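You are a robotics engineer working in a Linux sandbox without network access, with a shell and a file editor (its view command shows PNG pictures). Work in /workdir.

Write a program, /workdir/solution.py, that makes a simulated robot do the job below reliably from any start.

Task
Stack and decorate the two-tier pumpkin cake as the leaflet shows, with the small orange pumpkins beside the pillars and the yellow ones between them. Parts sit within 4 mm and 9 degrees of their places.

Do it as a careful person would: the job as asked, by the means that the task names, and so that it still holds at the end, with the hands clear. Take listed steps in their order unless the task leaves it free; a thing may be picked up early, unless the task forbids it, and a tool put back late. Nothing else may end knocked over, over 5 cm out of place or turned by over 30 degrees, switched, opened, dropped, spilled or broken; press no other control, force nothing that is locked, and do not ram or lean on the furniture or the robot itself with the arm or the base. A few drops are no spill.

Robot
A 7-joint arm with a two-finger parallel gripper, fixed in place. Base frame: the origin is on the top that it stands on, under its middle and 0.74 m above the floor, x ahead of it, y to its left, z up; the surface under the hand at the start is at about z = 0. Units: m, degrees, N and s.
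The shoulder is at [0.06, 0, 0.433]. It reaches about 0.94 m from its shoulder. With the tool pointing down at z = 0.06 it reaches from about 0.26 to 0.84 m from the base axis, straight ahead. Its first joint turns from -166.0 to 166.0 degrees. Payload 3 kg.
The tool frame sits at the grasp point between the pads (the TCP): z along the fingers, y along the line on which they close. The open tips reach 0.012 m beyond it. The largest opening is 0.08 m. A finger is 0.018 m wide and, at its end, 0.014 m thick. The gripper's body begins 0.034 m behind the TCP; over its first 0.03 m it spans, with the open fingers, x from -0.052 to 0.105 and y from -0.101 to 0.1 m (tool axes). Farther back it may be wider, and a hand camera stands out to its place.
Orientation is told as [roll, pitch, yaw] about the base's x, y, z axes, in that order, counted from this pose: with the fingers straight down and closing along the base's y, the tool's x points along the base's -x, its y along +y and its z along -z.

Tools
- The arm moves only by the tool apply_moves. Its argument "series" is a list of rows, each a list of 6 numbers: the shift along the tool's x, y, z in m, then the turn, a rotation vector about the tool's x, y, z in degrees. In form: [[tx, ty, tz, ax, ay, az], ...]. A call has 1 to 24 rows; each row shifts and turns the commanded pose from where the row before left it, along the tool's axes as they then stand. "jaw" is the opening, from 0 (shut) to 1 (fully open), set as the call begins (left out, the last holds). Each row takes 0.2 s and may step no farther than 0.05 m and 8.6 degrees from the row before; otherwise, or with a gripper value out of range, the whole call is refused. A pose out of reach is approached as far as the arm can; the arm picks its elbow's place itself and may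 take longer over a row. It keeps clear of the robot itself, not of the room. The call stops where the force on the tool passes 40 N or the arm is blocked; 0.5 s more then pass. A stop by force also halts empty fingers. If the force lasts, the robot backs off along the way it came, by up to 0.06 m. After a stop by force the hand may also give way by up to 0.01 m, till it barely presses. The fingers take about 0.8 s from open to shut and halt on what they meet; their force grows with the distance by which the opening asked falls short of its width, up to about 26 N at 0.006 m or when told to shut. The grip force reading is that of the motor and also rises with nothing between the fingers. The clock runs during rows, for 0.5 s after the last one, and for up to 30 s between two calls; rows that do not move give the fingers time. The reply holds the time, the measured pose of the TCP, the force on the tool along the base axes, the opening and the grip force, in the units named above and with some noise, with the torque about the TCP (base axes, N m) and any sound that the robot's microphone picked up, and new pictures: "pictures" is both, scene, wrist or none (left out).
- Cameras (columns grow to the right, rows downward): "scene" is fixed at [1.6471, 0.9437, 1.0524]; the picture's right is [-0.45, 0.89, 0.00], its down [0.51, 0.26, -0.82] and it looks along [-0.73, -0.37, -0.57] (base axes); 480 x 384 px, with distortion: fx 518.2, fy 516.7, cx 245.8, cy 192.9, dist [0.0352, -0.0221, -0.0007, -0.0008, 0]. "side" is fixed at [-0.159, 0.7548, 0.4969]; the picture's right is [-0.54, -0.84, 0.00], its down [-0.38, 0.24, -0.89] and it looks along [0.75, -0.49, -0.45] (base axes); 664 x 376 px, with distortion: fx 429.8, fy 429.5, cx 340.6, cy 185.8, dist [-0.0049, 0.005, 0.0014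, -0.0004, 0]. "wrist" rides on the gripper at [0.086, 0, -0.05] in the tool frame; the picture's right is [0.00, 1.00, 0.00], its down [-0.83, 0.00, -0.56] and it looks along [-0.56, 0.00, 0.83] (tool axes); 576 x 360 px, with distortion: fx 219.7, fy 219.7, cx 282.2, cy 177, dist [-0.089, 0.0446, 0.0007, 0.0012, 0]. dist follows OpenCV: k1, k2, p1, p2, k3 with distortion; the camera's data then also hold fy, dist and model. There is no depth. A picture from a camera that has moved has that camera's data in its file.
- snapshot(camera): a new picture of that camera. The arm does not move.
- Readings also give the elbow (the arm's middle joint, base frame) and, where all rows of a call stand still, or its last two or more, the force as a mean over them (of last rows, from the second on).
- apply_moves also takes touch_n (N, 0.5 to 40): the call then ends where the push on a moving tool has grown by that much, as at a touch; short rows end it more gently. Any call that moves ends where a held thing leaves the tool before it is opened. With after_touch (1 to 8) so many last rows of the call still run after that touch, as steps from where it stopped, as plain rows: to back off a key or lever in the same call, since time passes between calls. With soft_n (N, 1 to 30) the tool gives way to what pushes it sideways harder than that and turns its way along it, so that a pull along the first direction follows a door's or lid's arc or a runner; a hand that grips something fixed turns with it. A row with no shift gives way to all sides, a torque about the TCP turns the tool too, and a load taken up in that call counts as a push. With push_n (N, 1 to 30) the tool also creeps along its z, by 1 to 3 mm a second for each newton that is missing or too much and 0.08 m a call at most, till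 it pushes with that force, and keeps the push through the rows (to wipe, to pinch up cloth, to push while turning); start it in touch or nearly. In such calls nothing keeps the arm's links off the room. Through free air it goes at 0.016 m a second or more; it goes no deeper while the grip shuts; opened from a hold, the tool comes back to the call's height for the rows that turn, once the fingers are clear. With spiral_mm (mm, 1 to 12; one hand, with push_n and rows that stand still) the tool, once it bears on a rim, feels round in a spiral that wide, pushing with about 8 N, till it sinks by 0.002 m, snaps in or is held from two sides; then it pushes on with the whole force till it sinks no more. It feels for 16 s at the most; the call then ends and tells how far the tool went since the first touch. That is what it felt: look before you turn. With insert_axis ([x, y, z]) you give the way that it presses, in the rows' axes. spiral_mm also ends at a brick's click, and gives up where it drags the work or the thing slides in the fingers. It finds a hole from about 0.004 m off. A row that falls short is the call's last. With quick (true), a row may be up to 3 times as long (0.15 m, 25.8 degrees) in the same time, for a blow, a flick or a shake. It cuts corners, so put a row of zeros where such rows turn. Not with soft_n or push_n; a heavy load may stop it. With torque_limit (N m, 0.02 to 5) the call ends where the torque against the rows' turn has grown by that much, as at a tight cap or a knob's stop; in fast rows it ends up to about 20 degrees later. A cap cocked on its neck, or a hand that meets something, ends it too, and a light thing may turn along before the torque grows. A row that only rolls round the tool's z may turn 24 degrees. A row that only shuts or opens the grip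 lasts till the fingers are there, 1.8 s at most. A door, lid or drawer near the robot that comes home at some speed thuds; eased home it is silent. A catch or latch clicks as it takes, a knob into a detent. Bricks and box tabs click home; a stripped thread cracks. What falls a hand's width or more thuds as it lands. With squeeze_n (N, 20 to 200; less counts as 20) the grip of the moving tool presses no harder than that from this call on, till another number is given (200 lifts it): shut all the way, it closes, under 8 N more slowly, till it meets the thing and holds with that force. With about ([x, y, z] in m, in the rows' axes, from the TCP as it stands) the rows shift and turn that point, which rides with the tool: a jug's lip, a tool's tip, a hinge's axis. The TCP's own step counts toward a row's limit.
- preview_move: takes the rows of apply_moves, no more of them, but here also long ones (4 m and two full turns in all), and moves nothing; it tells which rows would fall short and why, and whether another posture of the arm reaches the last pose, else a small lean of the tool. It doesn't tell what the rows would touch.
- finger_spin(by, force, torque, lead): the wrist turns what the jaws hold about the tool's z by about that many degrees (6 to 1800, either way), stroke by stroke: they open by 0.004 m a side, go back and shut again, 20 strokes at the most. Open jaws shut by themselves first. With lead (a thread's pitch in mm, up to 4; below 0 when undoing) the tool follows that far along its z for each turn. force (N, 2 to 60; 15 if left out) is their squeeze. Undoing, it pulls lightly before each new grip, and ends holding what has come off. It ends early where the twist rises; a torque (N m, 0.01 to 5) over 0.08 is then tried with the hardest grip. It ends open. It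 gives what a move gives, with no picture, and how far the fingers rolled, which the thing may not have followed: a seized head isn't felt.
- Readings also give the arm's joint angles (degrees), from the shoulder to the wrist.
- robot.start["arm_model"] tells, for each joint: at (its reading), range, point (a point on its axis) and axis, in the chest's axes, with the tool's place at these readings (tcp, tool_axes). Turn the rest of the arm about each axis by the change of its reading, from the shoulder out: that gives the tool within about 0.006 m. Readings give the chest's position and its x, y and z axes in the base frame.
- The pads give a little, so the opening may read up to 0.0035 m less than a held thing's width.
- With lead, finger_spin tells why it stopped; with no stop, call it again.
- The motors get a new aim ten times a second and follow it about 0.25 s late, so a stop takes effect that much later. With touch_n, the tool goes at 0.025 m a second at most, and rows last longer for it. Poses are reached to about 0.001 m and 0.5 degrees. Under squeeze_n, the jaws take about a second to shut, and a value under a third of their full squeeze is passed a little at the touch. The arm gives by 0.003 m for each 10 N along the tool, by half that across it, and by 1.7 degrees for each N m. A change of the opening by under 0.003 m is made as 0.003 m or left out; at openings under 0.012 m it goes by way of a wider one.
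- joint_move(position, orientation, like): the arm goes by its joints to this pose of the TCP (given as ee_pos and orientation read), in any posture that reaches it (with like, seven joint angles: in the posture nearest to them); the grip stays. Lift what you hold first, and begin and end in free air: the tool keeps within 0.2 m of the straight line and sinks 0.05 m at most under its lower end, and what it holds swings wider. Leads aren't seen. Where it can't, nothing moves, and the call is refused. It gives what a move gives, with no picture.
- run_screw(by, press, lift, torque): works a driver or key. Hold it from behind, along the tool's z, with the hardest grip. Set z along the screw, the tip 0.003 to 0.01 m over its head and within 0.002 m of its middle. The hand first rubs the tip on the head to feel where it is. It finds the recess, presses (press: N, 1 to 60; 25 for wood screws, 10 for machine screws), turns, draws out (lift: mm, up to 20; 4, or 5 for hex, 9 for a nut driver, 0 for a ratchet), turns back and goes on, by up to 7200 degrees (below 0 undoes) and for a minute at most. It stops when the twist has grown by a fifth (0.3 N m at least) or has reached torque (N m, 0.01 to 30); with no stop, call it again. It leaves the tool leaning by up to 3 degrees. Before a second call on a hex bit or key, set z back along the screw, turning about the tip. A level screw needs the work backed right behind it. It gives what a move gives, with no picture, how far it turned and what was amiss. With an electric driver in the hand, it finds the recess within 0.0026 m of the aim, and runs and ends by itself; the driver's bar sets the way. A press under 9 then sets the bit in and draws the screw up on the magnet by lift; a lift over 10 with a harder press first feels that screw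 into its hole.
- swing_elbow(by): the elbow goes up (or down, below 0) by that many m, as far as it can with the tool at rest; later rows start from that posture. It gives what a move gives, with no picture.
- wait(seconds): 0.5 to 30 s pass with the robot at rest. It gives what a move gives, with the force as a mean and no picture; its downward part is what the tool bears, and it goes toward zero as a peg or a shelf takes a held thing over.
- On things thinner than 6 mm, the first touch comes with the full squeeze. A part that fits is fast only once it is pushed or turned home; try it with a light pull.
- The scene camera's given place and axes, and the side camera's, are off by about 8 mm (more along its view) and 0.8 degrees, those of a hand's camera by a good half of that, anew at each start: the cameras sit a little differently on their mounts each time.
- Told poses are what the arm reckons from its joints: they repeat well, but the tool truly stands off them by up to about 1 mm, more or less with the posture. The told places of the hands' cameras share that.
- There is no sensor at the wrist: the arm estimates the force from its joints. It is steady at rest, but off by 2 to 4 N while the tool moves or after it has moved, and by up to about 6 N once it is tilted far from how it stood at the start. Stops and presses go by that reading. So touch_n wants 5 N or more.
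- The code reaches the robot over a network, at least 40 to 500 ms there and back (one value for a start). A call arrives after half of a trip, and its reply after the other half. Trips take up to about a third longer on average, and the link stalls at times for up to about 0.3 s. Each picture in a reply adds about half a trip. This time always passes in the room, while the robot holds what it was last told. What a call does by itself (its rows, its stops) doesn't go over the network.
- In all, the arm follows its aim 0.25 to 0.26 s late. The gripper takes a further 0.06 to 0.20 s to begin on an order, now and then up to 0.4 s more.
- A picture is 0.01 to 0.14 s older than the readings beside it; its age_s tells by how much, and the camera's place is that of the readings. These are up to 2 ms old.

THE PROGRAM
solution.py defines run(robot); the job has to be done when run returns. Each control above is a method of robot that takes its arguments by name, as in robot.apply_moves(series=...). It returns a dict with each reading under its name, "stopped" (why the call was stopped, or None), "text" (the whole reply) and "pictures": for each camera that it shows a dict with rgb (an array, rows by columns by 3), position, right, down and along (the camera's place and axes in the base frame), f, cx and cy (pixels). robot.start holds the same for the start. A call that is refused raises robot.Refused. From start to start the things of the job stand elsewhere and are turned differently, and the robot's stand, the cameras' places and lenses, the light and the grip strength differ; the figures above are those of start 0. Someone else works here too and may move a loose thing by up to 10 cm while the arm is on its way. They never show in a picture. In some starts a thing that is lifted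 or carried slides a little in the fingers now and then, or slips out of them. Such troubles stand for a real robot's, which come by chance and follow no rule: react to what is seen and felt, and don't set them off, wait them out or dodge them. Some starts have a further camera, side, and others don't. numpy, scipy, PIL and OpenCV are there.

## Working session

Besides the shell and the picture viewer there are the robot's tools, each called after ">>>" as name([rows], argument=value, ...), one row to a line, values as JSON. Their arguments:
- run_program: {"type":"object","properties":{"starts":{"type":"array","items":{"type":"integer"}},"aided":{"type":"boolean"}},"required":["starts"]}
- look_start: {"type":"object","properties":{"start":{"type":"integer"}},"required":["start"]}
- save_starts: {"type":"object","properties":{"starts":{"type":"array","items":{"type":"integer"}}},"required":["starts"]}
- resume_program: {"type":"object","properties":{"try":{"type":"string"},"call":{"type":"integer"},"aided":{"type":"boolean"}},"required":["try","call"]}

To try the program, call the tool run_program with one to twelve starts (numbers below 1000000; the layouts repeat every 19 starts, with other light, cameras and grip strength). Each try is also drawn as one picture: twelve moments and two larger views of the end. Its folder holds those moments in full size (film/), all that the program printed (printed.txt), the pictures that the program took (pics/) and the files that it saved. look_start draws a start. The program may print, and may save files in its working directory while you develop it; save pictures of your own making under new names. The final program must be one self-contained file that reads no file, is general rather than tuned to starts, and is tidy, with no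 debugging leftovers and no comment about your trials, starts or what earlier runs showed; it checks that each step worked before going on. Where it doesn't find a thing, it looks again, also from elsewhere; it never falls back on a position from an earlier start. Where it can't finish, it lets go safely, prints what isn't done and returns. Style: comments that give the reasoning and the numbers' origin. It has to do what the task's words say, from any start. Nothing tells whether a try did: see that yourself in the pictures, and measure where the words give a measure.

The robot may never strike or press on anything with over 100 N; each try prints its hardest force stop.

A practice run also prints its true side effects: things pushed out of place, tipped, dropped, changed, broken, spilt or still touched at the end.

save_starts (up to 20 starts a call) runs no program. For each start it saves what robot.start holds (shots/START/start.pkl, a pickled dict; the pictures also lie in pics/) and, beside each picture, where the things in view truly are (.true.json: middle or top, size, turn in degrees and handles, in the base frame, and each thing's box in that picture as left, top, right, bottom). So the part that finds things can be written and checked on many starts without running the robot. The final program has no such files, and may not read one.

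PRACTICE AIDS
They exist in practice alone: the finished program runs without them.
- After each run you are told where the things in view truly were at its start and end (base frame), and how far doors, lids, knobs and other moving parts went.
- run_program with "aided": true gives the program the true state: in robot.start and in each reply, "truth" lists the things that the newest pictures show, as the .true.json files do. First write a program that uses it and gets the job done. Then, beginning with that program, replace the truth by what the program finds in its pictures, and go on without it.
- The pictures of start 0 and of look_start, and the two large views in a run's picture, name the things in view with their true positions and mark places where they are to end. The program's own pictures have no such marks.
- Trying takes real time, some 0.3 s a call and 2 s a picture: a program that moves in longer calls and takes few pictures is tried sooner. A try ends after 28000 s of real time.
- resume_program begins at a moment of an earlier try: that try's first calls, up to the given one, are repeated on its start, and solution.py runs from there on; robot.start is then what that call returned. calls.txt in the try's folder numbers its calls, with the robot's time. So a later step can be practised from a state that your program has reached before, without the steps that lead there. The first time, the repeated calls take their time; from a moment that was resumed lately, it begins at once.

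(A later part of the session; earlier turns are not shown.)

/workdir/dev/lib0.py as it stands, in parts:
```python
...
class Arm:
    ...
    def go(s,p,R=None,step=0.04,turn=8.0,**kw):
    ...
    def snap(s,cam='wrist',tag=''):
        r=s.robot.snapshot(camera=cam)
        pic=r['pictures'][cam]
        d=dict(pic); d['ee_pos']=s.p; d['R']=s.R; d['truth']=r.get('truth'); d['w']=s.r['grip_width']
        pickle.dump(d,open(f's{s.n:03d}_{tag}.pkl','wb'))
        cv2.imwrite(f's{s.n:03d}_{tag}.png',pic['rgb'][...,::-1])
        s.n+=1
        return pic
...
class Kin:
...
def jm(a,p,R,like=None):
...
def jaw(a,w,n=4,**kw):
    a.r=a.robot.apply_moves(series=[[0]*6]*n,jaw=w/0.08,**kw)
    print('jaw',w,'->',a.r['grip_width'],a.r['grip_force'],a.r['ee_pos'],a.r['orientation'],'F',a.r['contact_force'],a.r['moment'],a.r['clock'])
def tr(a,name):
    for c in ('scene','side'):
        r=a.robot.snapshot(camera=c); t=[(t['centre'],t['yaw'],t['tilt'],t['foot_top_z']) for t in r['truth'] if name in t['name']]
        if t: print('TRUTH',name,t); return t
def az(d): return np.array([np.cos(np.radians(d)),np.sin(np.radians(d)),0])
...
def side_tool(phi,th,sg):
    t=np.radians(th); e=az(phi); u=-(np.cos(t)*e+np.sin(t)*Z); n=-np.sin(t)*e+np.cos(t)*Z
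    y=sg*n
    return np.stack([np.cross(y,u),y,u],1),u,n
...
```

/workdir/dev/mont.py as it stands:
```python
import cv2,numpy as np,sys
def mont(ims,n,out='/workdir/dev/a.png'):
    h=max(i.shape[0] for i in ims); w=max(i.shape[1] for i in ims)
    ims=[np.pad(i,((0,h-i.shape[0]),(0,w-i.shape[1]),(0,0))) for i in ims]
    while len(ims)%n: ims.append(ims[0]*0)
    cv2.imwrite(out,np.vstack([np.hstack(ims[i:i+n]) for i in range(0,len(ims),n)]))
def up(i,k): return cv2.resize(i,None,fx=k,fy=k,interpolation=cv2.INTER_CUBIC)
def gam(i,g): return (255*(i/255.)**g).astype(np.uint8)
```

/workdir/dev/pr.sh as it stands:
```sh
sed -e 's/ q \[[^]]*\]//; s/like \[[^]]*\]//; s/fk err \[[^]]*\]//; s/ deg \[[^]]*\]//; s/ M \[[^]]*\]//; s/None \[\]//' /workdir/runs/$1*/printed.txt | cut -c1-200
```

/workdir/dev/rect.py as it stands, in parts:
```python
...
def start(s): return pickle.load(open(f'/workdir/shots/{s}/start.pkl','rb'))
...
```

View /workdir/dev/a.png

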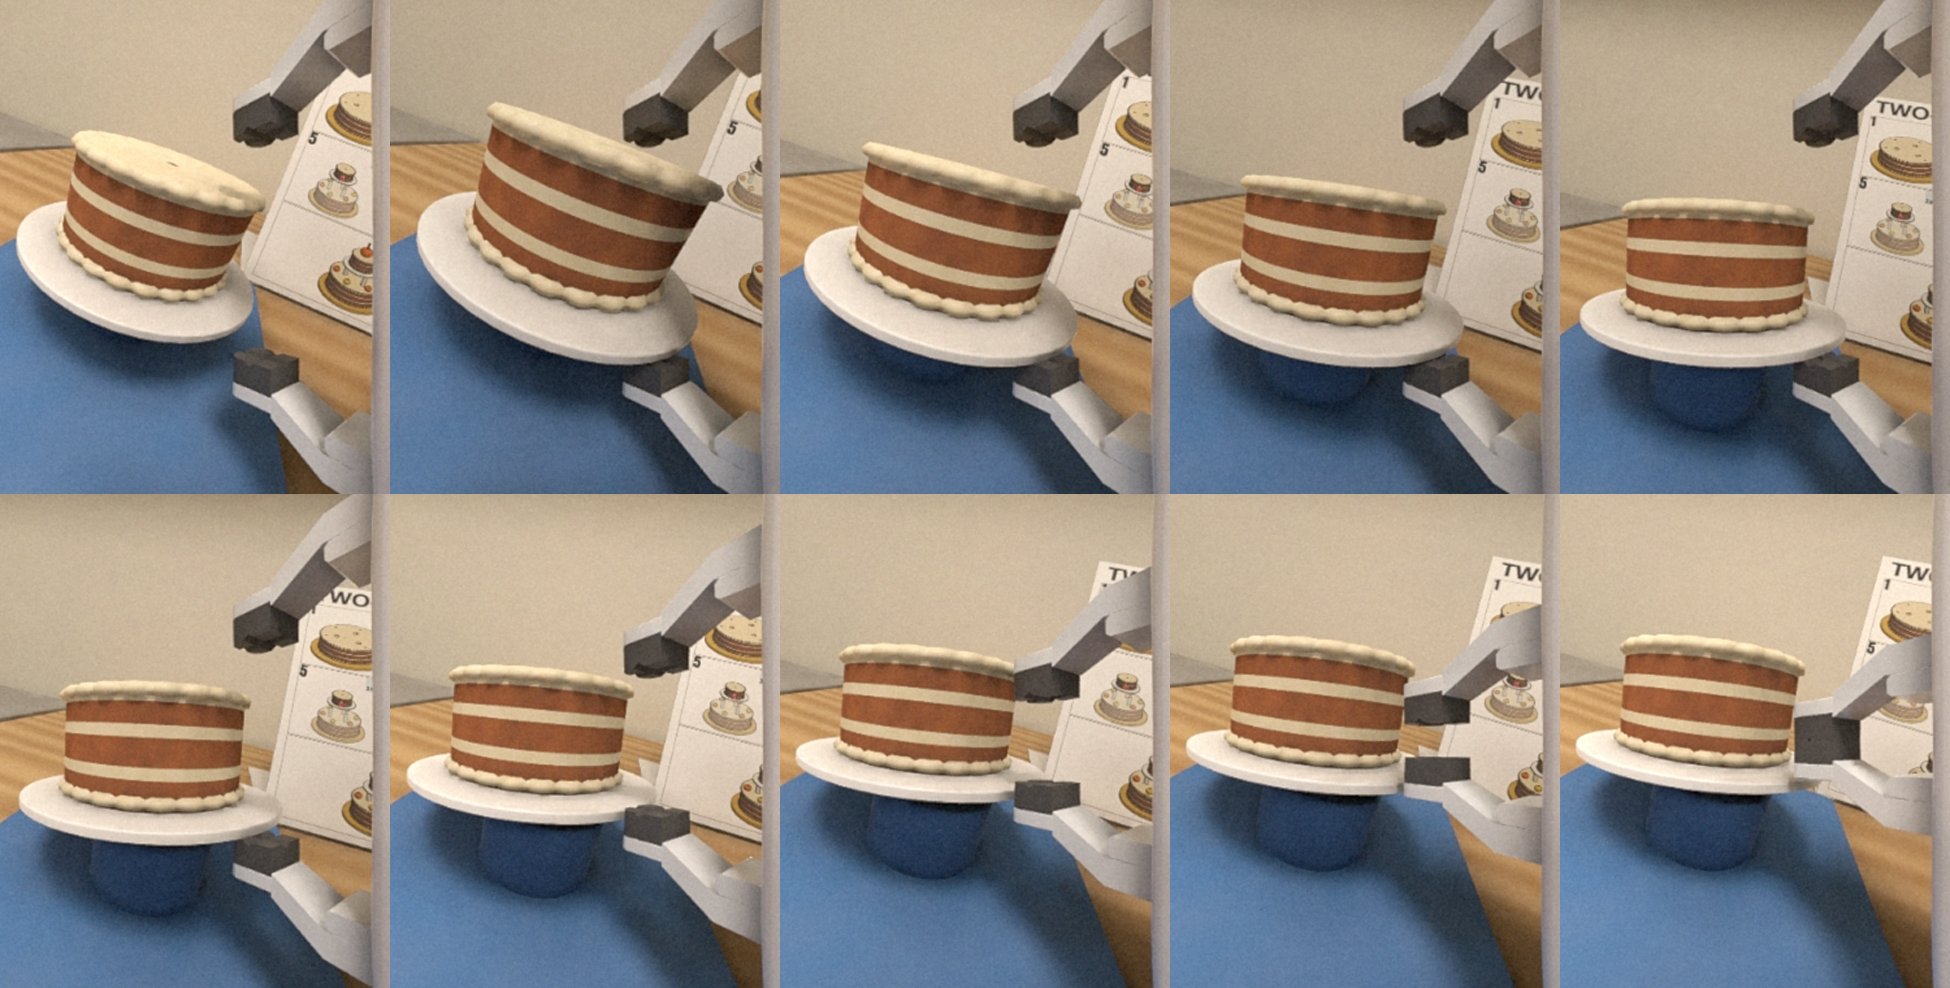

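```bash
cd /workdir; cat dev/lib0.py > solution.py; cat >> solution.py <<'EOF'
def run(robot):
    a=Arm(robot); st=pickle.load(open('/workdir/shots/0/start.pkl','rb')); a.kin=Kin(st)
    T=np.array([0.757,0.209,0]); phi=145; sg=1; e=az(phi); o=0.0065
    def pose(al,th,w,back=0,drop=0):
        R,u,n=side_tool(phi,th,sg); al=np.radians(al)
        rim=T+(-0.03+0.098*np.cos(al))*e+(0.052+0.098*np.sin(al)-drop)*Z
        return rim+w/2*n-(0.012-o+back)*u,R
    jaw(a,0.016); a.go(a.p+0.1*Z)
    p,R=pose(0,45,0.016,0.02,0.001)
    jm(a,p+0.15*Z,R,like=np.array([31,50,0,88,-86,56,-129.]))
    a.go(p+0.02*Z,R,step=0.02); a.go(p,R,step=0.02,touch_n=8); a.snap(tag='pre')
    a.go(*pose(0,45,0.016,0,0.001),step=0.003,touch_n=8); a.snap(tag='in')
    jaw(a,0); a.snap(tag='pinch')
    for al,th,w in ((5,40,0.011),(10,35,0.008),(15,30,0.006),(20,26,0.004),(24,24,0.004)):
        a.go(*pose(al,th,w),step=0.003,turn=1.5); a.snap(tag=f'a{al}')
    p,R=a.cmd
    a.go(p+0.03*Z,R,step=0.005); a.snap(tag='lift');  tr(a,'small cake')
    a.go(p+0.06*Z,side_tool(phi,0,sg)[0],step=0.006,turn=2); a.r=robot.wait(seconds=1); print(a.r['mean force'],a.r['moment']); a.snap(tag='level'); tr(a,'small cake')
    a.r=robot.wait(seconds=10); tr(a,'small cake')
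EOF
```

```text
(no output)
```

>>> resume_program(try="006_start0", call=149, aided=true)

```text
start 0: the program ran to its end; ended at 210 s after 29 calls; force stops 0; side effects: none; picture: runs/008_start0/film.png
truly, at the start (base frame, m): cake pillar middle [0.684, 0.355, 0.07], turned -177.0 degrees; cake pillar middle [0.749, 0.358, 0.07], turned -177.0 degrees; cake pillar middle [0.814, 0.362, 0.07], turned -177.0 degrees; small sugar pumpkin middle [0.262, 0.37, 0.036], turned -178.0 degrees; small sugar pumpkin middle [0.198, 0.368, 0.036], turned -178.0 degrees; small sugar pumpkin middle [0.2, 0.303, 0.036], turned -178.0 degrees; small sugar pumpkin middle [0.265, 0.305, 0.036], turned -178.0 degrees; small sugar pumpkin middle [0.133, 0.365, 0.036], turned -178.0 degrees; small sugar pumpkin middle [0.135, 0.3, 0.036], turned -178.0 degrees; small cake tier middle [0.757, 0.209, 0.073], turned -177.0 degrees; large sugar pumpkin middle [0.244, 0.21, 0.041], turned -178.0 degrees; cinnamon stick middle [0.159, 0.206, 0.032], turned -178.0 degrees; cake leaflet middle [0.465, -0.025, 0.133], turned 180.0 degrees; large cake tier middle [0.465, 0.255, 0.039], turned -180.0 degrees
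truly, at the end (base frame, m): cake pillar middle [0.504, 0.278, 0.07], turned -177.0 degrees; cake pillar middle [0.464, 0.21, 0.07], turned -177.0 degrees; cake pillar middle [0.426, 0.277, 0.07], turned -175.0 degrees; small sugar pumpkin middle [0.262, 0.37, 0.036], turned -178.0 degrees; small sugar pumpkin middle [0.198, 0.368, 0.036], turned -178.0 degrees; small sugar pumpkin middle [0.2, 0.303, 0.036], turned -178.0 degrees; small sugar pumpkin middle [0.265, 0.305, 0.036], turned -178.0 degrees; small sugar pumpkin middle [0.133, 0.365, 0.036], turned -178.0 degrees; small sugar pumpkin middle [0.135, 0.3, 0.036], turned -178.0 degrees; small cake tier middle [0.766, 0.201, 0.073], turned -180.0 degrees; large sugar pumpkin middle [0.244, 0.21, 0.041], turned -178.0 degrees; cinnamon stick middle [0.159, 0.206, 0.032], turned -178.0 degrees; tier board middle [0.756, 0.243, 0.026], turned -177.0 degrees; large cake tier middle [0.465, 0.255, 0.039], turned 180.0 degrees; cake leaflet middle [0.465, -0.025, 0.133], turned 180.0 degrees
1  154   54   20  -24] t 169.7 None []
jm [0.6912 0.2551 0.2247] err [ 0.  -0.6 -0.4] deg [-0.   0.1 -0. ] like [  25.   35.    3.  105.  -74.   43. -149.] q [24.8, 35.0, 3.3, 105.2, -73.6, 42.7, -149.2] fk err [-0.1 -0.1 -0. ] F [-0.3, -3.8, -0.1] t 174.4 None
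go [0.6912 0.2551 0.0947] err mm [-0.1 -0.   0.1] deg [-0.   0.1 -0.1] F [0.5, -3.0, 0.5] M [0.31, 0.17, 0.15] w 0.0155 0.0 q [  27   52    0   97  -81   39 -138] t 176.6 None []
go [0.6912 0.2551 0.0747] err mm [-0.1  0.1  0.1] deg [-0.   0.1 -0.1] F [1.2, -2.9, 0.4] M [0.13, 0.15, 0.11] w 0.0155 0.0 q [  27   54    0   95  -82   39 -137] t 178.1 None []
go [0.7027 0.247  0.0605] err mm [ 0.5 -0.5  0.5] deg [-0.   0.1 -0.1] F [-1.5, -2.0, 0.5] M [0.14, 0.06, 0.19] w 0.0155 0.0 q [  26   57   -1   92  -82   38 -137] t 180.5 None []
jaw 0 -> 0.0079 26.2 [0.7034, 0.2468, 0.0619] [45.3, 0.0, -125.1] F [0.6, -2.7, 2.3] [0.11, -0.11, 0.14] 182.5
go [0.701  0.2482 0.0683] err mm [ 1.  -0.3 -4.2] deg [ 1.3  1.8 -0. ] F [-0.4, -2.8, 0.0] M [0.26, 0.16, 0.15] w 0.0 20.5 q [  28   57   -2   92  -84   40 -134] t 183.8 stopped in row 3: the held thing left the tool; the commanded pose is now the measured one []
go [0.7007 0.2484 0.0754] err mm [ 0.1 -0.  -0.1] deg [ 0.   0.  -0.1] F [1.3, -3.4, -1.3] M [0.13, 0.11, 0.08] w 0.0 20.1 q [  33   56   -4   93  -88   45 -128] t 185.8 None []
go [0.7014 0.248  0.0827] err mm [-0.4  0.  -0.3] deg [ 0.2  0.2 -0.1] F [0.1, -4.3, -1.5] M [0.22, -0.01, 0.14] w 0.0 20.8 q [  35   57   -6   94  -90   48 -125] t 187.6 None []
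go [0.7028 0.2469 0.0897] err mm [-0.2  0.3  0.4] deg [ 0.1  0.1 -0. ] F [0.4, -5.2, -1.3] M [0.09, -0.15, 0.04] w 0.0 20.4 q [  37   57   -7   94  -92   52 -123] t 189.1 None []
go [0.7048 0.2456 0.0959] err mm [-0.4  0.2  0.1] deg [ 0.1  0.1 -0.1] F [0.7, -5.1, -2.6] M [-0.01, -0.25, 0.03] w 0.0 20.4 q [  38   57   -8   94  -93   53 -122] t 190.7 None []
go [0.7048 0.2456 0.1259] err mm [-0.1 -0.1 -0. ] deg [ 0.1  0.1 -0.1] F [1.4, -4.6, -1.1] M [0.12, -0.21, -0.03] w 0.0 20.3 q [  38   52   -8   97  -92   53 -124] t 192.9 None []
TRUTH small cake [([0.766, 0.201, 0.073], -180.0, 0, [0.04, 0.106])]
go [0.7048 0.2456 0.1559] err mm [-0.2  0.2 -0.2] deg [-0.  -0.2 -0. ] F [1.4, -6.0, -3.2] M [-0.09, -0.27, 0.25] w 0.0 20.8 q [  48   58  -14   95  -98   73 -115] t 196.7 None []
[1.42, -6.04, -3.13] [-0.08, -0.27, 0.25]
TRUTH small cake [([0.766, 0.201, 0.073], -180.0, 0, [0.04, 0.106])]
TRUTH small cake [([0.766, 0.201, 0.073], -180.0, 0, [0.04, 0.106])]
```

```bash
cd /workdir/dev; sh pr.sh 008 | head -11; cat > show.py <<'EOF'
import sys,glob
from mont import *
run=sys.argv[1]; mode=sys.argv[2]
fs=sorted(glob.glob(f'/workdir/runs/{run}_*/s[0-9]*.png'))
if len(sys.argv)>3: fs=[fs[int(k)] for k in sys.argv[3:]]
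out=[]
for f in fs:
    i=cv2.imread(f)
    if i.shape[1]==576:
        i=up(gam(np.rot90(i[60:360,100:480],1),.8),1.2) if mode=='side' else up(gam(i[::-1,::-1][0:300,170:420],.8),1.6)
    i=i.copy(); cv2.putText(i,f.split('/')[-1][:-4],(5,20),0,0.6,(0,255,0),2); out.append(i)
mont(out,5)
EOF
python3 show.py 008 side
```

```text
jaw 0.016 -> 0.0155 0.2 [0.4282, 0.2756, 0.2399] [-0.5, -25.2, 25.2] F [0.6, -0.4, 0.4] [0.13, 0.27, -0.03] 168.0
go [0.4282 0.2756 0.3399] err mm [-0.2  0.3  0. ] F [1.1, 0.0, -0.6] w 0.0155 0.1 t 169.7 
jm [0.6912 0.2551 0.2247] err [ 0.  -0.6 -0.4]   F [-0.3, -3.8, -0.1] t 174.4 None
go [0.6912 0.2551 0.0947] err mm [-0.1 -0.   0.1] F [0.5, -3.0, 0.5] w 0.0155 0.0 t 176.6 
go [0.6912 0.2551 0.0747] err mm [-0.1  0.1  0.1] F [1.2, -2.9, 0.4] w 0.0155 0.0 t 178.1 
go [0.7027 0.247  0.0605] err mm [ 0.5 -0.5  0.5] F [-1.5, -2.0, 0.5] w 0.0155 0.0 t 180.5 
jaw 0 -> 0.0079 26.2 [0.7034, 0.2468, 0.0619] [45.3, 0.0, -125.1] F [0.6, -2.7, 2.3] [0.11, -0.11, 0.14] 182.5
go [0.701  0.2482 0.0683] err mm [ 1.  -0.3 -4.2] F [-0.4, -2.8, 0.0] w 0.0 20.5 t 183.8 stopped in row 3: the held thing left the tool; the commanded pose is now the measured one []
go [0.7007 0.2484 0.0754] err mm [ 0.1 -0.  -0.1] F [1.3, -3.4, -1.3] w 0.0 20.1 t 185.8 
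go [0.7014 0.248  0.0827] err mm [-0.4  0.  -0.3] F [0.1, -4.3, -1.5] w 0.0 20.8 t 187.6 
go [0.7028 0.2469 0.0897] err mm [-0.2  0.3  0.4] F [0.4, -5.2, -1.3] w 0.0 20.4 t 189.1 
```

View /workdir/dev/a.png

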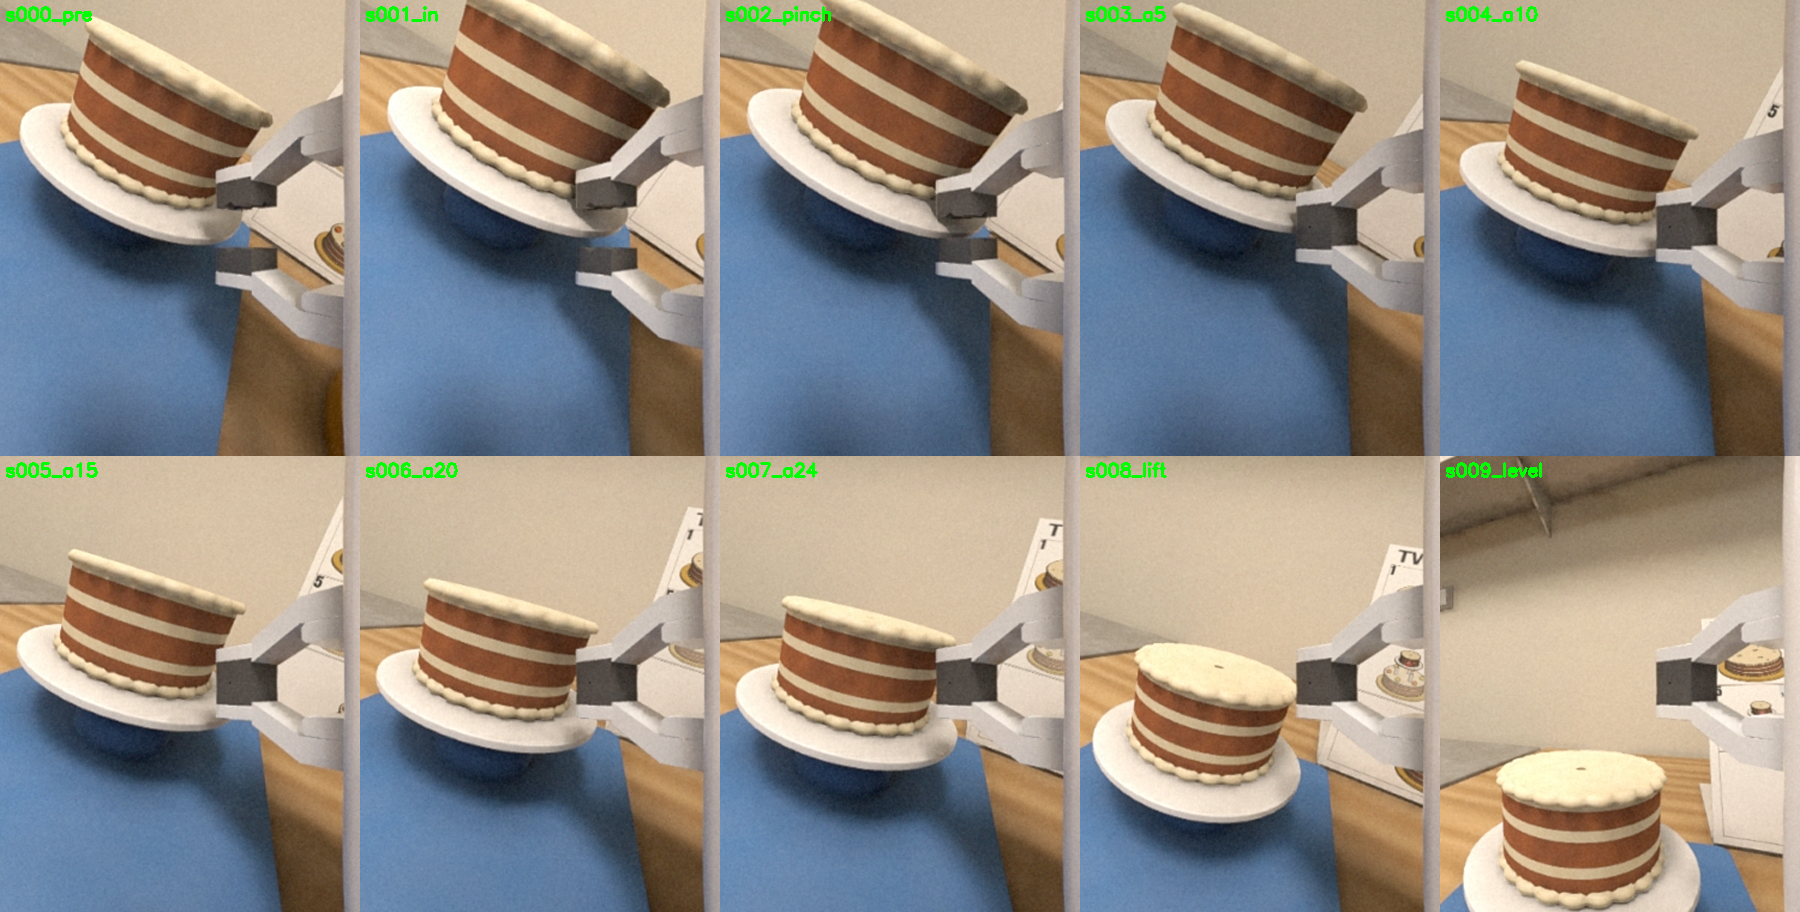

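```bash
cd /workdir; ls; ls runs dev; cat dev/lib0.py; cat dev/rect.py; cat dev/show.py; cat dev/pr.sh; cat dev/mont.py
```

```text
dev
pics
runs
shots
solution.py
start0
dev:
a.png
all_scene.png
all_side.png
all_wrist.png
b.png
ba.py
c.png
lib0.py
mont.py
pr.sh
rect.py
show.py

runs:
002_start1
003_start0
004_start17
005_start0
006_start0
007_start0
008_start0
import numpy as np, cv2, pickle
from scipy.spatial.transform import Rotation as Rot
R0=np.diag([-1.,1,-1])
def rot(rpy): return Rot.from_euler('xyz',rpy,degrees=True).as_matrix()@R0
def rpy(R): return Rot.from_matrix(R@R0).as_euler('xyz',degrees=True)
def tool(yaw,lean=0,roll=0):
    # lean>0: fingers point forward (along yaw); roll about the forward axis
    return Rot.from_euler('z',yaw,degrees=True).as_matrix()@Rot.from_euler('y',-lean,degrees=True).as_matrix()@Rot.from_euler('x',roll,degrees=True).as_matrix()@R0
CAM=np.array([0.086,0,-0.05]); ALONG=np.array([-0.563,0,0.826])
class Arm:
    def __init__(s,robot):
        s.robot=robot; s.r=robot.start; s.n=0; s.log=[]; s.cmd=(s.p,s.R)
    @property
    def p(s): return np.array(s.r['ee_pos'])
    @property
    def R(s): return rot(s.r['orientation'])
    def rows(s,p,R,step=0.04,turn=8.0):
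        p0,Ra=s.cmd
        rv=Rot.from_matrix(Ra.T@R).as_rotvec()
        n=int(max(1,np.ceil(np.linalg.norm(p-p0)/step),np.ceil(np.degrees(np.linalg.norm(rv))/turn)))
        out=[]
        for i in range(n):
            Ri=Ra@Rot.from_rotvec(rv*i/n).as_matrix()
            out.append([*(Ri.T@(p-p0)/n),*np.degrees(rv/n)])
        return [[float(x) for x in r] for r in out]
    def go(s,p,R=None,step=0.04,turn=8.0,**kw):
        p=np.array(p,float); R=s.R if R is None else R
        rows=s.rows(p,R,step,turn)
        for i in range(0,len(rows),24):
            s.r=s.robot.apply_moves(series=rows[i:i+24],**kw)
            if s.r['stopped']: break
        s.cmd=(s.p,s.R) if s.r['stopped'] else (p,R)
        print('go',np.round(p,4),'err mm',np.round((s.p-p)*1000,1),'deg',np.round(np.degrees(Rot.from_matrix(s.R@R.T).as_rotvec()),1),'F',s.r['contact_force'],'M',s.r['moment'],'w',s.r['grip_width'],s.r['grip_force'],'q',np.round(s.r['joint angles']).astype(int),'t',s.r['clock'],s.r['stopped'],[l for l in s.r['text'].split('\n') if ':' not in l or 'sound' in l])
        return s.r
    def snap(s,cam='wrist',tag=''):
        r=s.robot.snapshot(camera=cam)
        pic=r['pictures'][cam]
        d=dict(pic); d['ee_pos']=s.p; d['R']=s.R; d['truth']=r.get('truth'); d['w']=s.r['grip_width']
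        pickle.dump(d,open(f's{s.n:03d}_{tag}.pkl','wb'))
        cv2.imwrite(f's{s.n:03d}_{tag}.png',pic['rgb'][...,::-1])
        s.n+=1
        return pic
    def view(s,target,R,d,tag='',**kw):
        s.go(np.array(target)-R@ALONG*d-R@CAM,R,**kw)
        return s.snap('wrist',tag)
class Kin:
    def __init__(s,start):
        m=start['arm_model']; C=np.array(start['chest axes']).T; o=np.array(start['chest position'])
        s.q0=np.array(m['at']); s.lo,s.hi=np.array(m['range']).T
        s.pt=np.array(m['point'])@C.T+o; s.ax=np.array(m['axis'])@C.T; s.ax/=np.linalg.norm(s.ax,axis=1)[:,None]
        s.tcp=C@m['tcp']+o; s.Rt=Rot.from_matrix(C@np.array(m['tool_axes']).T).as_matrix()
    def fk(s,q):
        Rs=Rot.from_rotvec(s.ax*np.radians(q-s.q0)[:,None]).as_matrix()
        R=np.eye(3); t=np.zeros(3); P=np.empty((7,3)); A=np.empty((7,3))
        for i in range(7):
            P[i]=R@s.pt[i]+t; A[i]=R@s.ax[i]
            R=R@Rs[i]; t=P[i]-R@s.pt[i]
        return R@s.tcp+t,R@s.Rt,P,A
    def ik(s,p,R,q,w=np.array([.3,.3,2,.3,1,.3,.1]),pref=None):
        q=np.array(q,float); pref=q.copy() if pref is None else pref
        for it in range(80):
            pp,RR,P,A=s.fk(q)
            e=np.r_[p-pp,0.3*Rot.from_matrix(R@RR.T).as_rotvec()]
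            J=np.vstack([np.cross(A,pp-P).T,0.3*A.T])
            Ji=J.T@np.linalg.inv(J@J.T+1e-4*np.eye(6))
            g=w*np.radians(pref-q)*0.2+ (np.exp((s.lo-q)/8)-np.exp((q-s.hi)/8))*0.5
            dq=Ji@e+(g-Ji@(J@g))*(it<60)
            dq*=min(1,0.3/np.abs(dq).max())
            q=np.clip(q+np.degrees(dq),s.lo+1,s.hi-1)
        return q if np.linalg.norm(e)<1e-3 else None
def seed(p,R):
    az=np.degrees(np.arctan2(p[1],p[0]-0.06)); f=R[:,1]; yaw=np.degrees(np.arctan2(-f[0],f[1]))
    q7=(az-yaw+225)%360-225
    return np.array([az,15,0,125,0,45,q7])
def jm(a,p,R,like=None):
    p=np.array(p,float)
    q=a.kin.ik(p,R,seed(p,R) if like is None else like)
    if q is None: print('NO IK',p,rpy(R)); return False
    try: a.r=a.robot.joint_move(position=[float(x) for x in p],orientation=[float(x) for x in rpy(R)],like=[float(x) for x in q])
    except a.robot.Refused as e: print('refused',e); return False
    a.cmd=(p,R)
    print('jm',np.round(p,4),'err',np.round((a.p-p)*1e3,1),'deg',np.round(np.degrees(Rot.from_matrix(a.R@R.T).as_rotvec()),1),'like',np.round(q),'q',a.r['joint angles'],'fk err',np.round((a.kin.fk(np.array(a.r['joint angles']))[0]-a.p)*1e3,1),'F',a.r['contact_force'],'t',a.r['clock'],a.r['stopped'])
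    return True
def campose(target,R,d): return np.array(target)-R@ALONG*d-R@CAM

def jaw(a,w,n=4,**kw):
    a.r=a.robot.apply_moves(series=[[0]*6]*n,jaw=w/0.08,**kw)
    print('jaw',w,'->',a.r['grip_width'],a.r['grip_force'],a.r['ee_pos'],a.r['orientation'],'F',a.r['contact_force'],a.r['moment'],a.r['clock'])
def tr(a,name):
    for c in ('scene','side'):
        r=a.robot.snapshot(camera=c); t=[(t['centre'],t['yaw'],t['tilt'],t['foot_top_z']) for t in r['truth'] if name in t['name']]
        if t: print('TRUTH',name,t); return t
def az(d): return np.array([np.cos(np.radians(d)),np.sin(np.radians(d)),0])
Z=np.array([0,0,1.])

def side_tool(phi,th,sg):
    t=np.radians(th); e=az(phi); u=-(np.cos(t)*e+np.sin(t)*Z); n=-np.sin(t)*e+np.cos(t)*Z
    y=sg*n
    return np.stack([np.cross(y,u),y,u],1),u,n
def anyik(k,p,R,n=40):
    rng=np.random.default_rng(0); out=[]
    for i in range(n):
        q=seed(p,R); q[2]=rng.uniform(-60,60); q[4]=rng.uniform(-150,150); q[5]=rng.uniform(0,150); q[6]=rng.uniform(-200,110)
        pref=q.copy(); pref[2]=0
        q=k.ik(p,R,q,w=np.array([0,0,2,0,0,0,0]),pref=pref)
        if q is not None and not any(np.abs(q-o).max()<15 for o in out): out.append(q)
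    return out
import pickle,glob,cv2,numpy as np
def project(pic,P):
    d=np.asarray(P)-pic['position']
    z=d@pic['along']; x=d@pic['right']/z; y=d@pic['down']/z
    k1,k2,p1,p2,k3=pic['dist']; r2=x*x+y*y; k=1+k1*r2+k2*r2**2+k3*r2**3
    return np.stack([pic['f']*(x*k+2*p1*x*y+p2*(r2+2*x*x))+pic['cx'],pic['fy']*(y*k+p1*(r2+2*y*y)+2*p2*x*y)+pic['cy']],-1)
def rays(pic,uv):
    uv=np.asarray(uv,float).reshape(-1,1,2)
    K=np.array([[pic['f'],0,pic['cx']],[0,pic['fy'],pic['cy']],[0,0,1]])
    n=cv2.undistortPointsIter(uv,K,np.array(pic['dist'],float),None,None,(3,30,1e-9)).reshape(-1,2)
    return n[:,:1]*pic['right']+n[:,1:]*pic['down']+pic['along']
def onz(pic,uv,z):
    d=rays(pic,uv); return pic['position']+d*((z-pic['position'][2])/d[:,2])[:,None]
def ortho(pic,x0,x1,y0,y1,z,res):
    X,Y=np.meshgrid(np.arange(x0,x1,res),np.arange(y1,y0,-res))
    uv=project(pic,np.stack([X,Y,X*0+z],-1)).astype(np.float32)
    return cv2.remap(pic['rgb'],uv[...,0],uv[...,1],cv2.INTER_CUBIC)[...,::-1].copy()
def start(s): return pickle.load(open(f'/workdir/shots/{s}/start.pkl','rb'))
def tri(obs):
    A=np.zeros((3,3)); b=np.zeros(3)
    for pic,uv in obs:
        d=rays(pic,uv)[0]; d/=np.linalg.norm(d); M=np.eye(3)-np.outer(d,d); A+=M; b+=M@pic['position']
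    return np.linalg.solve(A,b)
def L(run,k): return pickle.load(open(glob.glob(f'/workdir/runs/{run:03d}_*/s{k:03d}*.pkl')[0],'rb'))
import sys,glob
from mont import *
run=sys.argv[1]; mode=sys.argv[2]
fs=sorted(glob.glob(f'/workdir/runs/{run}_*/s[0-9]*.png'))
if len(sys.argv)>3: fs=[fs[int(k)] for k in sys.argv[3:]]
out=[]
for f in fs:
    i=cv2.imread(f)
    if i.shape[1]==576:
        i=up(gam(np.rot90(i[60:360,100:480],1),.8),1.2) if mode=='side' else up(gam(i[::-1,::-1][0:300,170:420],.8),1.6)
    i=i.copy(); cv2.putText(i,f.split('/')[-1][:-4],(5,20),0,0.6,(0,255,0),2); out.append(i)
mont(out,5)
sed -e 's/ q \[[^]]*\]//; s/like \[[^]]*\]//; s/fk err \[[^]]*\]//; s/ deg \[[^]]*\]//; s/ M \[[^]]*\]//; s/None \[\]//' /workdir/runs/$1*/printed.txt | cut -c1-200
import cv2,numpy as np,sys
def mont(ims,n,out='/workdir/dev/a.png'):
    h=max(i.shape[0] for i in ims); w=max(i.shape[1] for i in ims)
    ims=[np.pad(i,((0,h-i.shape[0]),(0,w-i.shape[1]),(0,0))) for i in ims]
    while len(ims)%n: ims.append(ims[0]*0)
    cv2.imwrite(out,np.vstack([np.hstack(ims[i:i+n]) for i in range(0,len(ims),n)]))
def up(i,k): return cv2.resize(i,None,fx=k,fy=k,interpolation=cv2.INTER_CUBIC)
def gam(i,g): return (255*(i/255.)**g).astype(np.uint8)
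```

```bash
cd /workdir; sed -n '/^def run/,$p' solution.py; cat dev/ba.py; cat shots/0/pics/*scene.true.json | head -150
```

```text
def run(robot):
    a=Arm(robot); st=pickle.load(open('/workdir/shots/0/start.pkl','rb')); a.kin=Kin(st)
    T=np.array([0.757,0.209,0]); phi=145; sg=1; e=az(phi); o=0.0065
    def pose(al,th,w,back=0,drop=0):
        R,u,n=side_tool(phi,th,sg); al=np.radians(al)
        rim=T+(-0.03+0.098*np.cos(al))*e+(0.052+0.098*np.sin(al)-drop)*Z
        return rim+w/2*n-(0.012-o+back)*u,R
    jaw(a,0.016); a.go(a.p+0.1*Z)
    p,R=pose(0,45,0.016,0.02,0.001)
    jm(a,p+0.15*Z,R,like=np.array([31,50,0,88,-86,56,-129.]))
    a.go(p+0.02*Z,R,step=0.02); a.go(p,R,step=0.02,touch_n=8); a.snap(tag='pre')
    a.go(*pose(0,45,0.016,0,0.001),step=0.003,touch_n=8); a.snap(tag='in')
    jaw(a,0); a.snap(tag='pinch')
    for al,th,w in ((5,40,0.011),(10,35,0.008),(15,30,0.006),(20,26,0.004),(24,24,0.004)):
        a.go(*pose(al,th,w),step=0.003,turn=1.5); a.snap(tag=f'a{al}')
    p,R=a.cmd
    a.go(p+0.03*Z,R,step=0.005); a.snap(tag='lift');  tr(a,'small cake')
    a.go(p+0.06*Z,side_tool(phi,0,sg)[0],step=0.006,turn=2); a.r=robot.wait(seconds=1); print(a.r['mean force'],a.r['moment']); a.snap(tag='level'); tr(a,'small cake')
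    a.r=robot.wait(seconds=10); tr(a,'small cake')
from rect import *; from mont import *
from scipy.optimize import least_squares
from scipy.spatial.transform import Rotation as Rot
from scipy.ndimage import map_coordinates
np.set_printoptions(suppress=True,precision=4,linewidth=200)
def circ(pic,c,r,z,span):
    g=pic['rgb'].astype(float).mean(2)
    a=np.linspace(0,2*np.pi,32,endpoint=False); e=np.stack([np.cos(a),np.sin(a),0*a],1)
    c=np.array([c[0],c[1],z])
    X,Y=np.meshgrid(*[np.arange(-r-0.005,r+0.005,0.0004)]*2)
    uv=project(pic,c+np.stack([X,Y,0*X],-1)); v=map_coordinates(g,[uv[...,1],uv[...,0]],order=1)
    if uv[...,1].max()>245 or uv.min()<0: return None
    m=v<0.6*np.percentile(v,80)
    if m.sum()<20: return None
    c=c+[X[m].mean(),Y[m].mean(),0]
    for it in range(2):
        t=np.linspace(r-span,r+span,41)
        uv=project(pic,c+e[:,None]*t[None,:,None]); v=map_coordinates(g,[uv[...,1],uv[...,0]],order=3)
        lev=(v[:,:6].mean(1)+v[:,-6:].mean(1))/2
        k=np.array([np.interp(l,np.maximum.accumulate(x),t) for x,l in zip(v,lev)])
        s=np.linalg.lstsq(np.c_[e[:,:2],np.ones(32)],k,rcond=None)[0]
        c[:2]+=s[:2]; r=s[2]
    return project(pic,c),r
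if __name__=='__main__':
  for run,ks,C in ((6,range(6),(0.465,0.255)),(4,range(3),(0.465,0.205))):
    pics=[L(run,k) for k in ks]
    H=[(0.045,a,0.0085) for a in (30,150,270)]+[(0.081,a,0.003) for a in (30,150,210,270,330)]
    obs=[]
    for i,p in enumerate(pics):
        for j,(r,a,hr) in enumerate(H):
            o=circ(p,np.array(C)+r*np.array([np.cos(np.radians(a)),np.sin(np.radians(a))]),hr,0.075,0.002)
            if o: obs.append((i,j,o[0],o[1]))
    print(len(obs),np.array([o[3] for o in obs])*1e3)
    def res(x,free=True):
        out=[]
        P=[]
        for i,p in enumerate(pics):
            R=np.stack([p['right'],p['down'],p['along']],1); q=dict(p); d=x[12+6*i:18+6*i]
            q['position']=p['position']+R@(x[:3]+d[:3]); R=R@Rot.from_rotvec(x[3:6]+d[3:]).as_matrix(); q['right'],q['down'],q['along']=R.T; P.append(q)
            out+=list(d[:3]/0.0005)+list(d[3:]/0.0008)
        for i,j,uv,_ in obs:
            r=x[10] if j<3 else x[11]; a=np.radians(H[j][1])+x[9]
            out+=list((project(P[i],x[6:9]+[r*np.cos(a),r*np.sin(a),0])-uv)/0.12)
        return np.r_[out,x[:3]/0.004,x[3:6]/0.008]
    s=least_squares(res,np.r_[np.zeros(6),C,0.075,0,0.045,0.081,np.zeros(6*len(pics))],x_scale=1e-3)
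    sd=np.sqrt(np.diag(np.linalg.inv(s.jac.T@s.jac)))
    print(s.x[:12]*1e3,'\n',sd[:12]*1e3,'\nrms px',np.sqrt(np.mean(s.fun[6*len(pics):-6]**2))*0.12); print(s.x[12:].reshape(-1,6)*1e3)
{"time_s": 0.0, "things": [{"name": "cake pillar", "centre": [0.684, 0.355, 0.07], "size": [0.016, 0.016, 0.115], "yaw": -177.0, "tilt": 0, "foot_top_z": [0.012, 0.127], "box": [206, 224, 212, 253]}, {"name": "cake pillar", "centre": [0.749, 0.358, 0.07], "size": [0.016, 0.016, 0.115], "yaw": -177.0, "tilt": 0, "foot_top_z": [0.012, 0.127], "box": [195, 238, 202, 268]}, {"name": "cake pillar", "centre": [0.814, 0.362, 0.07], "size": [0.016, 0.016, 0.115], "yaw": -177.0, "tilt": 0, "foot_top_z": [0.012, 0.127], "box": [184, 252, 191, 283]}, {"name": "small sugar pumpkin", "centre": [0.262, 0.37, 0.036], "size": [0.025, 0.025, 0.044], "yaw": -178.0, "tilt": 0, "foot_top_z": [0.014, 0.058], "box": [270, 173, 277, 181]}, {"name": "small sugar pumpkin", "centre": [0.198, 0.368, 0.036], "size": [0.025, 0.025, 0.044], "yaw": -178.0, "tilt": 0, "foot_top_z": [0.014, 0.058], "box": [277, 164, 283, 171]}, {"name": "small sugar pumpkin", "centre": [0.2, 0.303, 0.036], "size": [0.025, 0.025, 0.044], "yaw": -178.0, "tilt": 0, "foot_top_z": [0.014, 0.058], "box": [260, 160, 267, 167]}, {"name": "small sugar pumpkin", "centre": [0.265, 0.305, 0.036], "size": [0.025, 0.025, 0.044], "yaw": -178.0, "tilt": 0, "foot_top_z": [0.014, 0.058], "box": [252, 169, 260, 176]}, {"name": "small sugar pumpkin", "centre": [0.133, 0.365, 0.036], "size": [0.025, 0.025, 0.044], "yaw": -178.0, "tilt": 0, "foot_top_z": [0.014, 0.058], "box": [283, 155, 290, 162]}, {"name": "small sugar pumpkin", "centre": [0.135, 0.3, 0.036], "size": [0.025, 0.025, 0.044], "yaw": -178.0, "tilt": 0, "foot_top_z": [0.014, 0.058], "box": [266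, 152, 274, 159]}, {"name": "small cake tier", "centre": [0.757, 0.209, 0.073], "size": [0.136, 0.136, 0.066], "yaw": -177.0, "tilt": 0, "foot_top_z": [0.04, 0.106], "box": [129, 220, 176, 262]}, {"name": "large sugar pumpkin", "centre": [0.244, 0.21, 0.041], "size": [0.044, 0.044, 0.054], "yaw": -178.0, "tilt": 0, "foot_top_z": [0.014, 0.068], "box": [229, 156, 241, 167]}, {"name": "cinnamon stick", "centre": [0.159, 0.206, 0.032], "size": [0.008, 0.008, 0.04], "yaw": -178.0, "tilt": 0, "foot_top_z": [0.012, 0.052]}, {"name": "cake leaflet", "centre": [0.465, -0.025, 0.133], "size": [0.42, 0.193, 0.265], "yaw": 180.0, "tilt": 0, "foot_top_z": [0.0, 0.265], "box": [80, 91, 201, 229]}, {"name": "large cake tier", "centre": [0.465, 0.255, 0.039], "size": [0.25, 0.25, 0.078], "yaw": -180.0, "tilt": 0, "foot_top_z": [0.0, 0.078], "box": [178, 172, 254, 234]}]}
```

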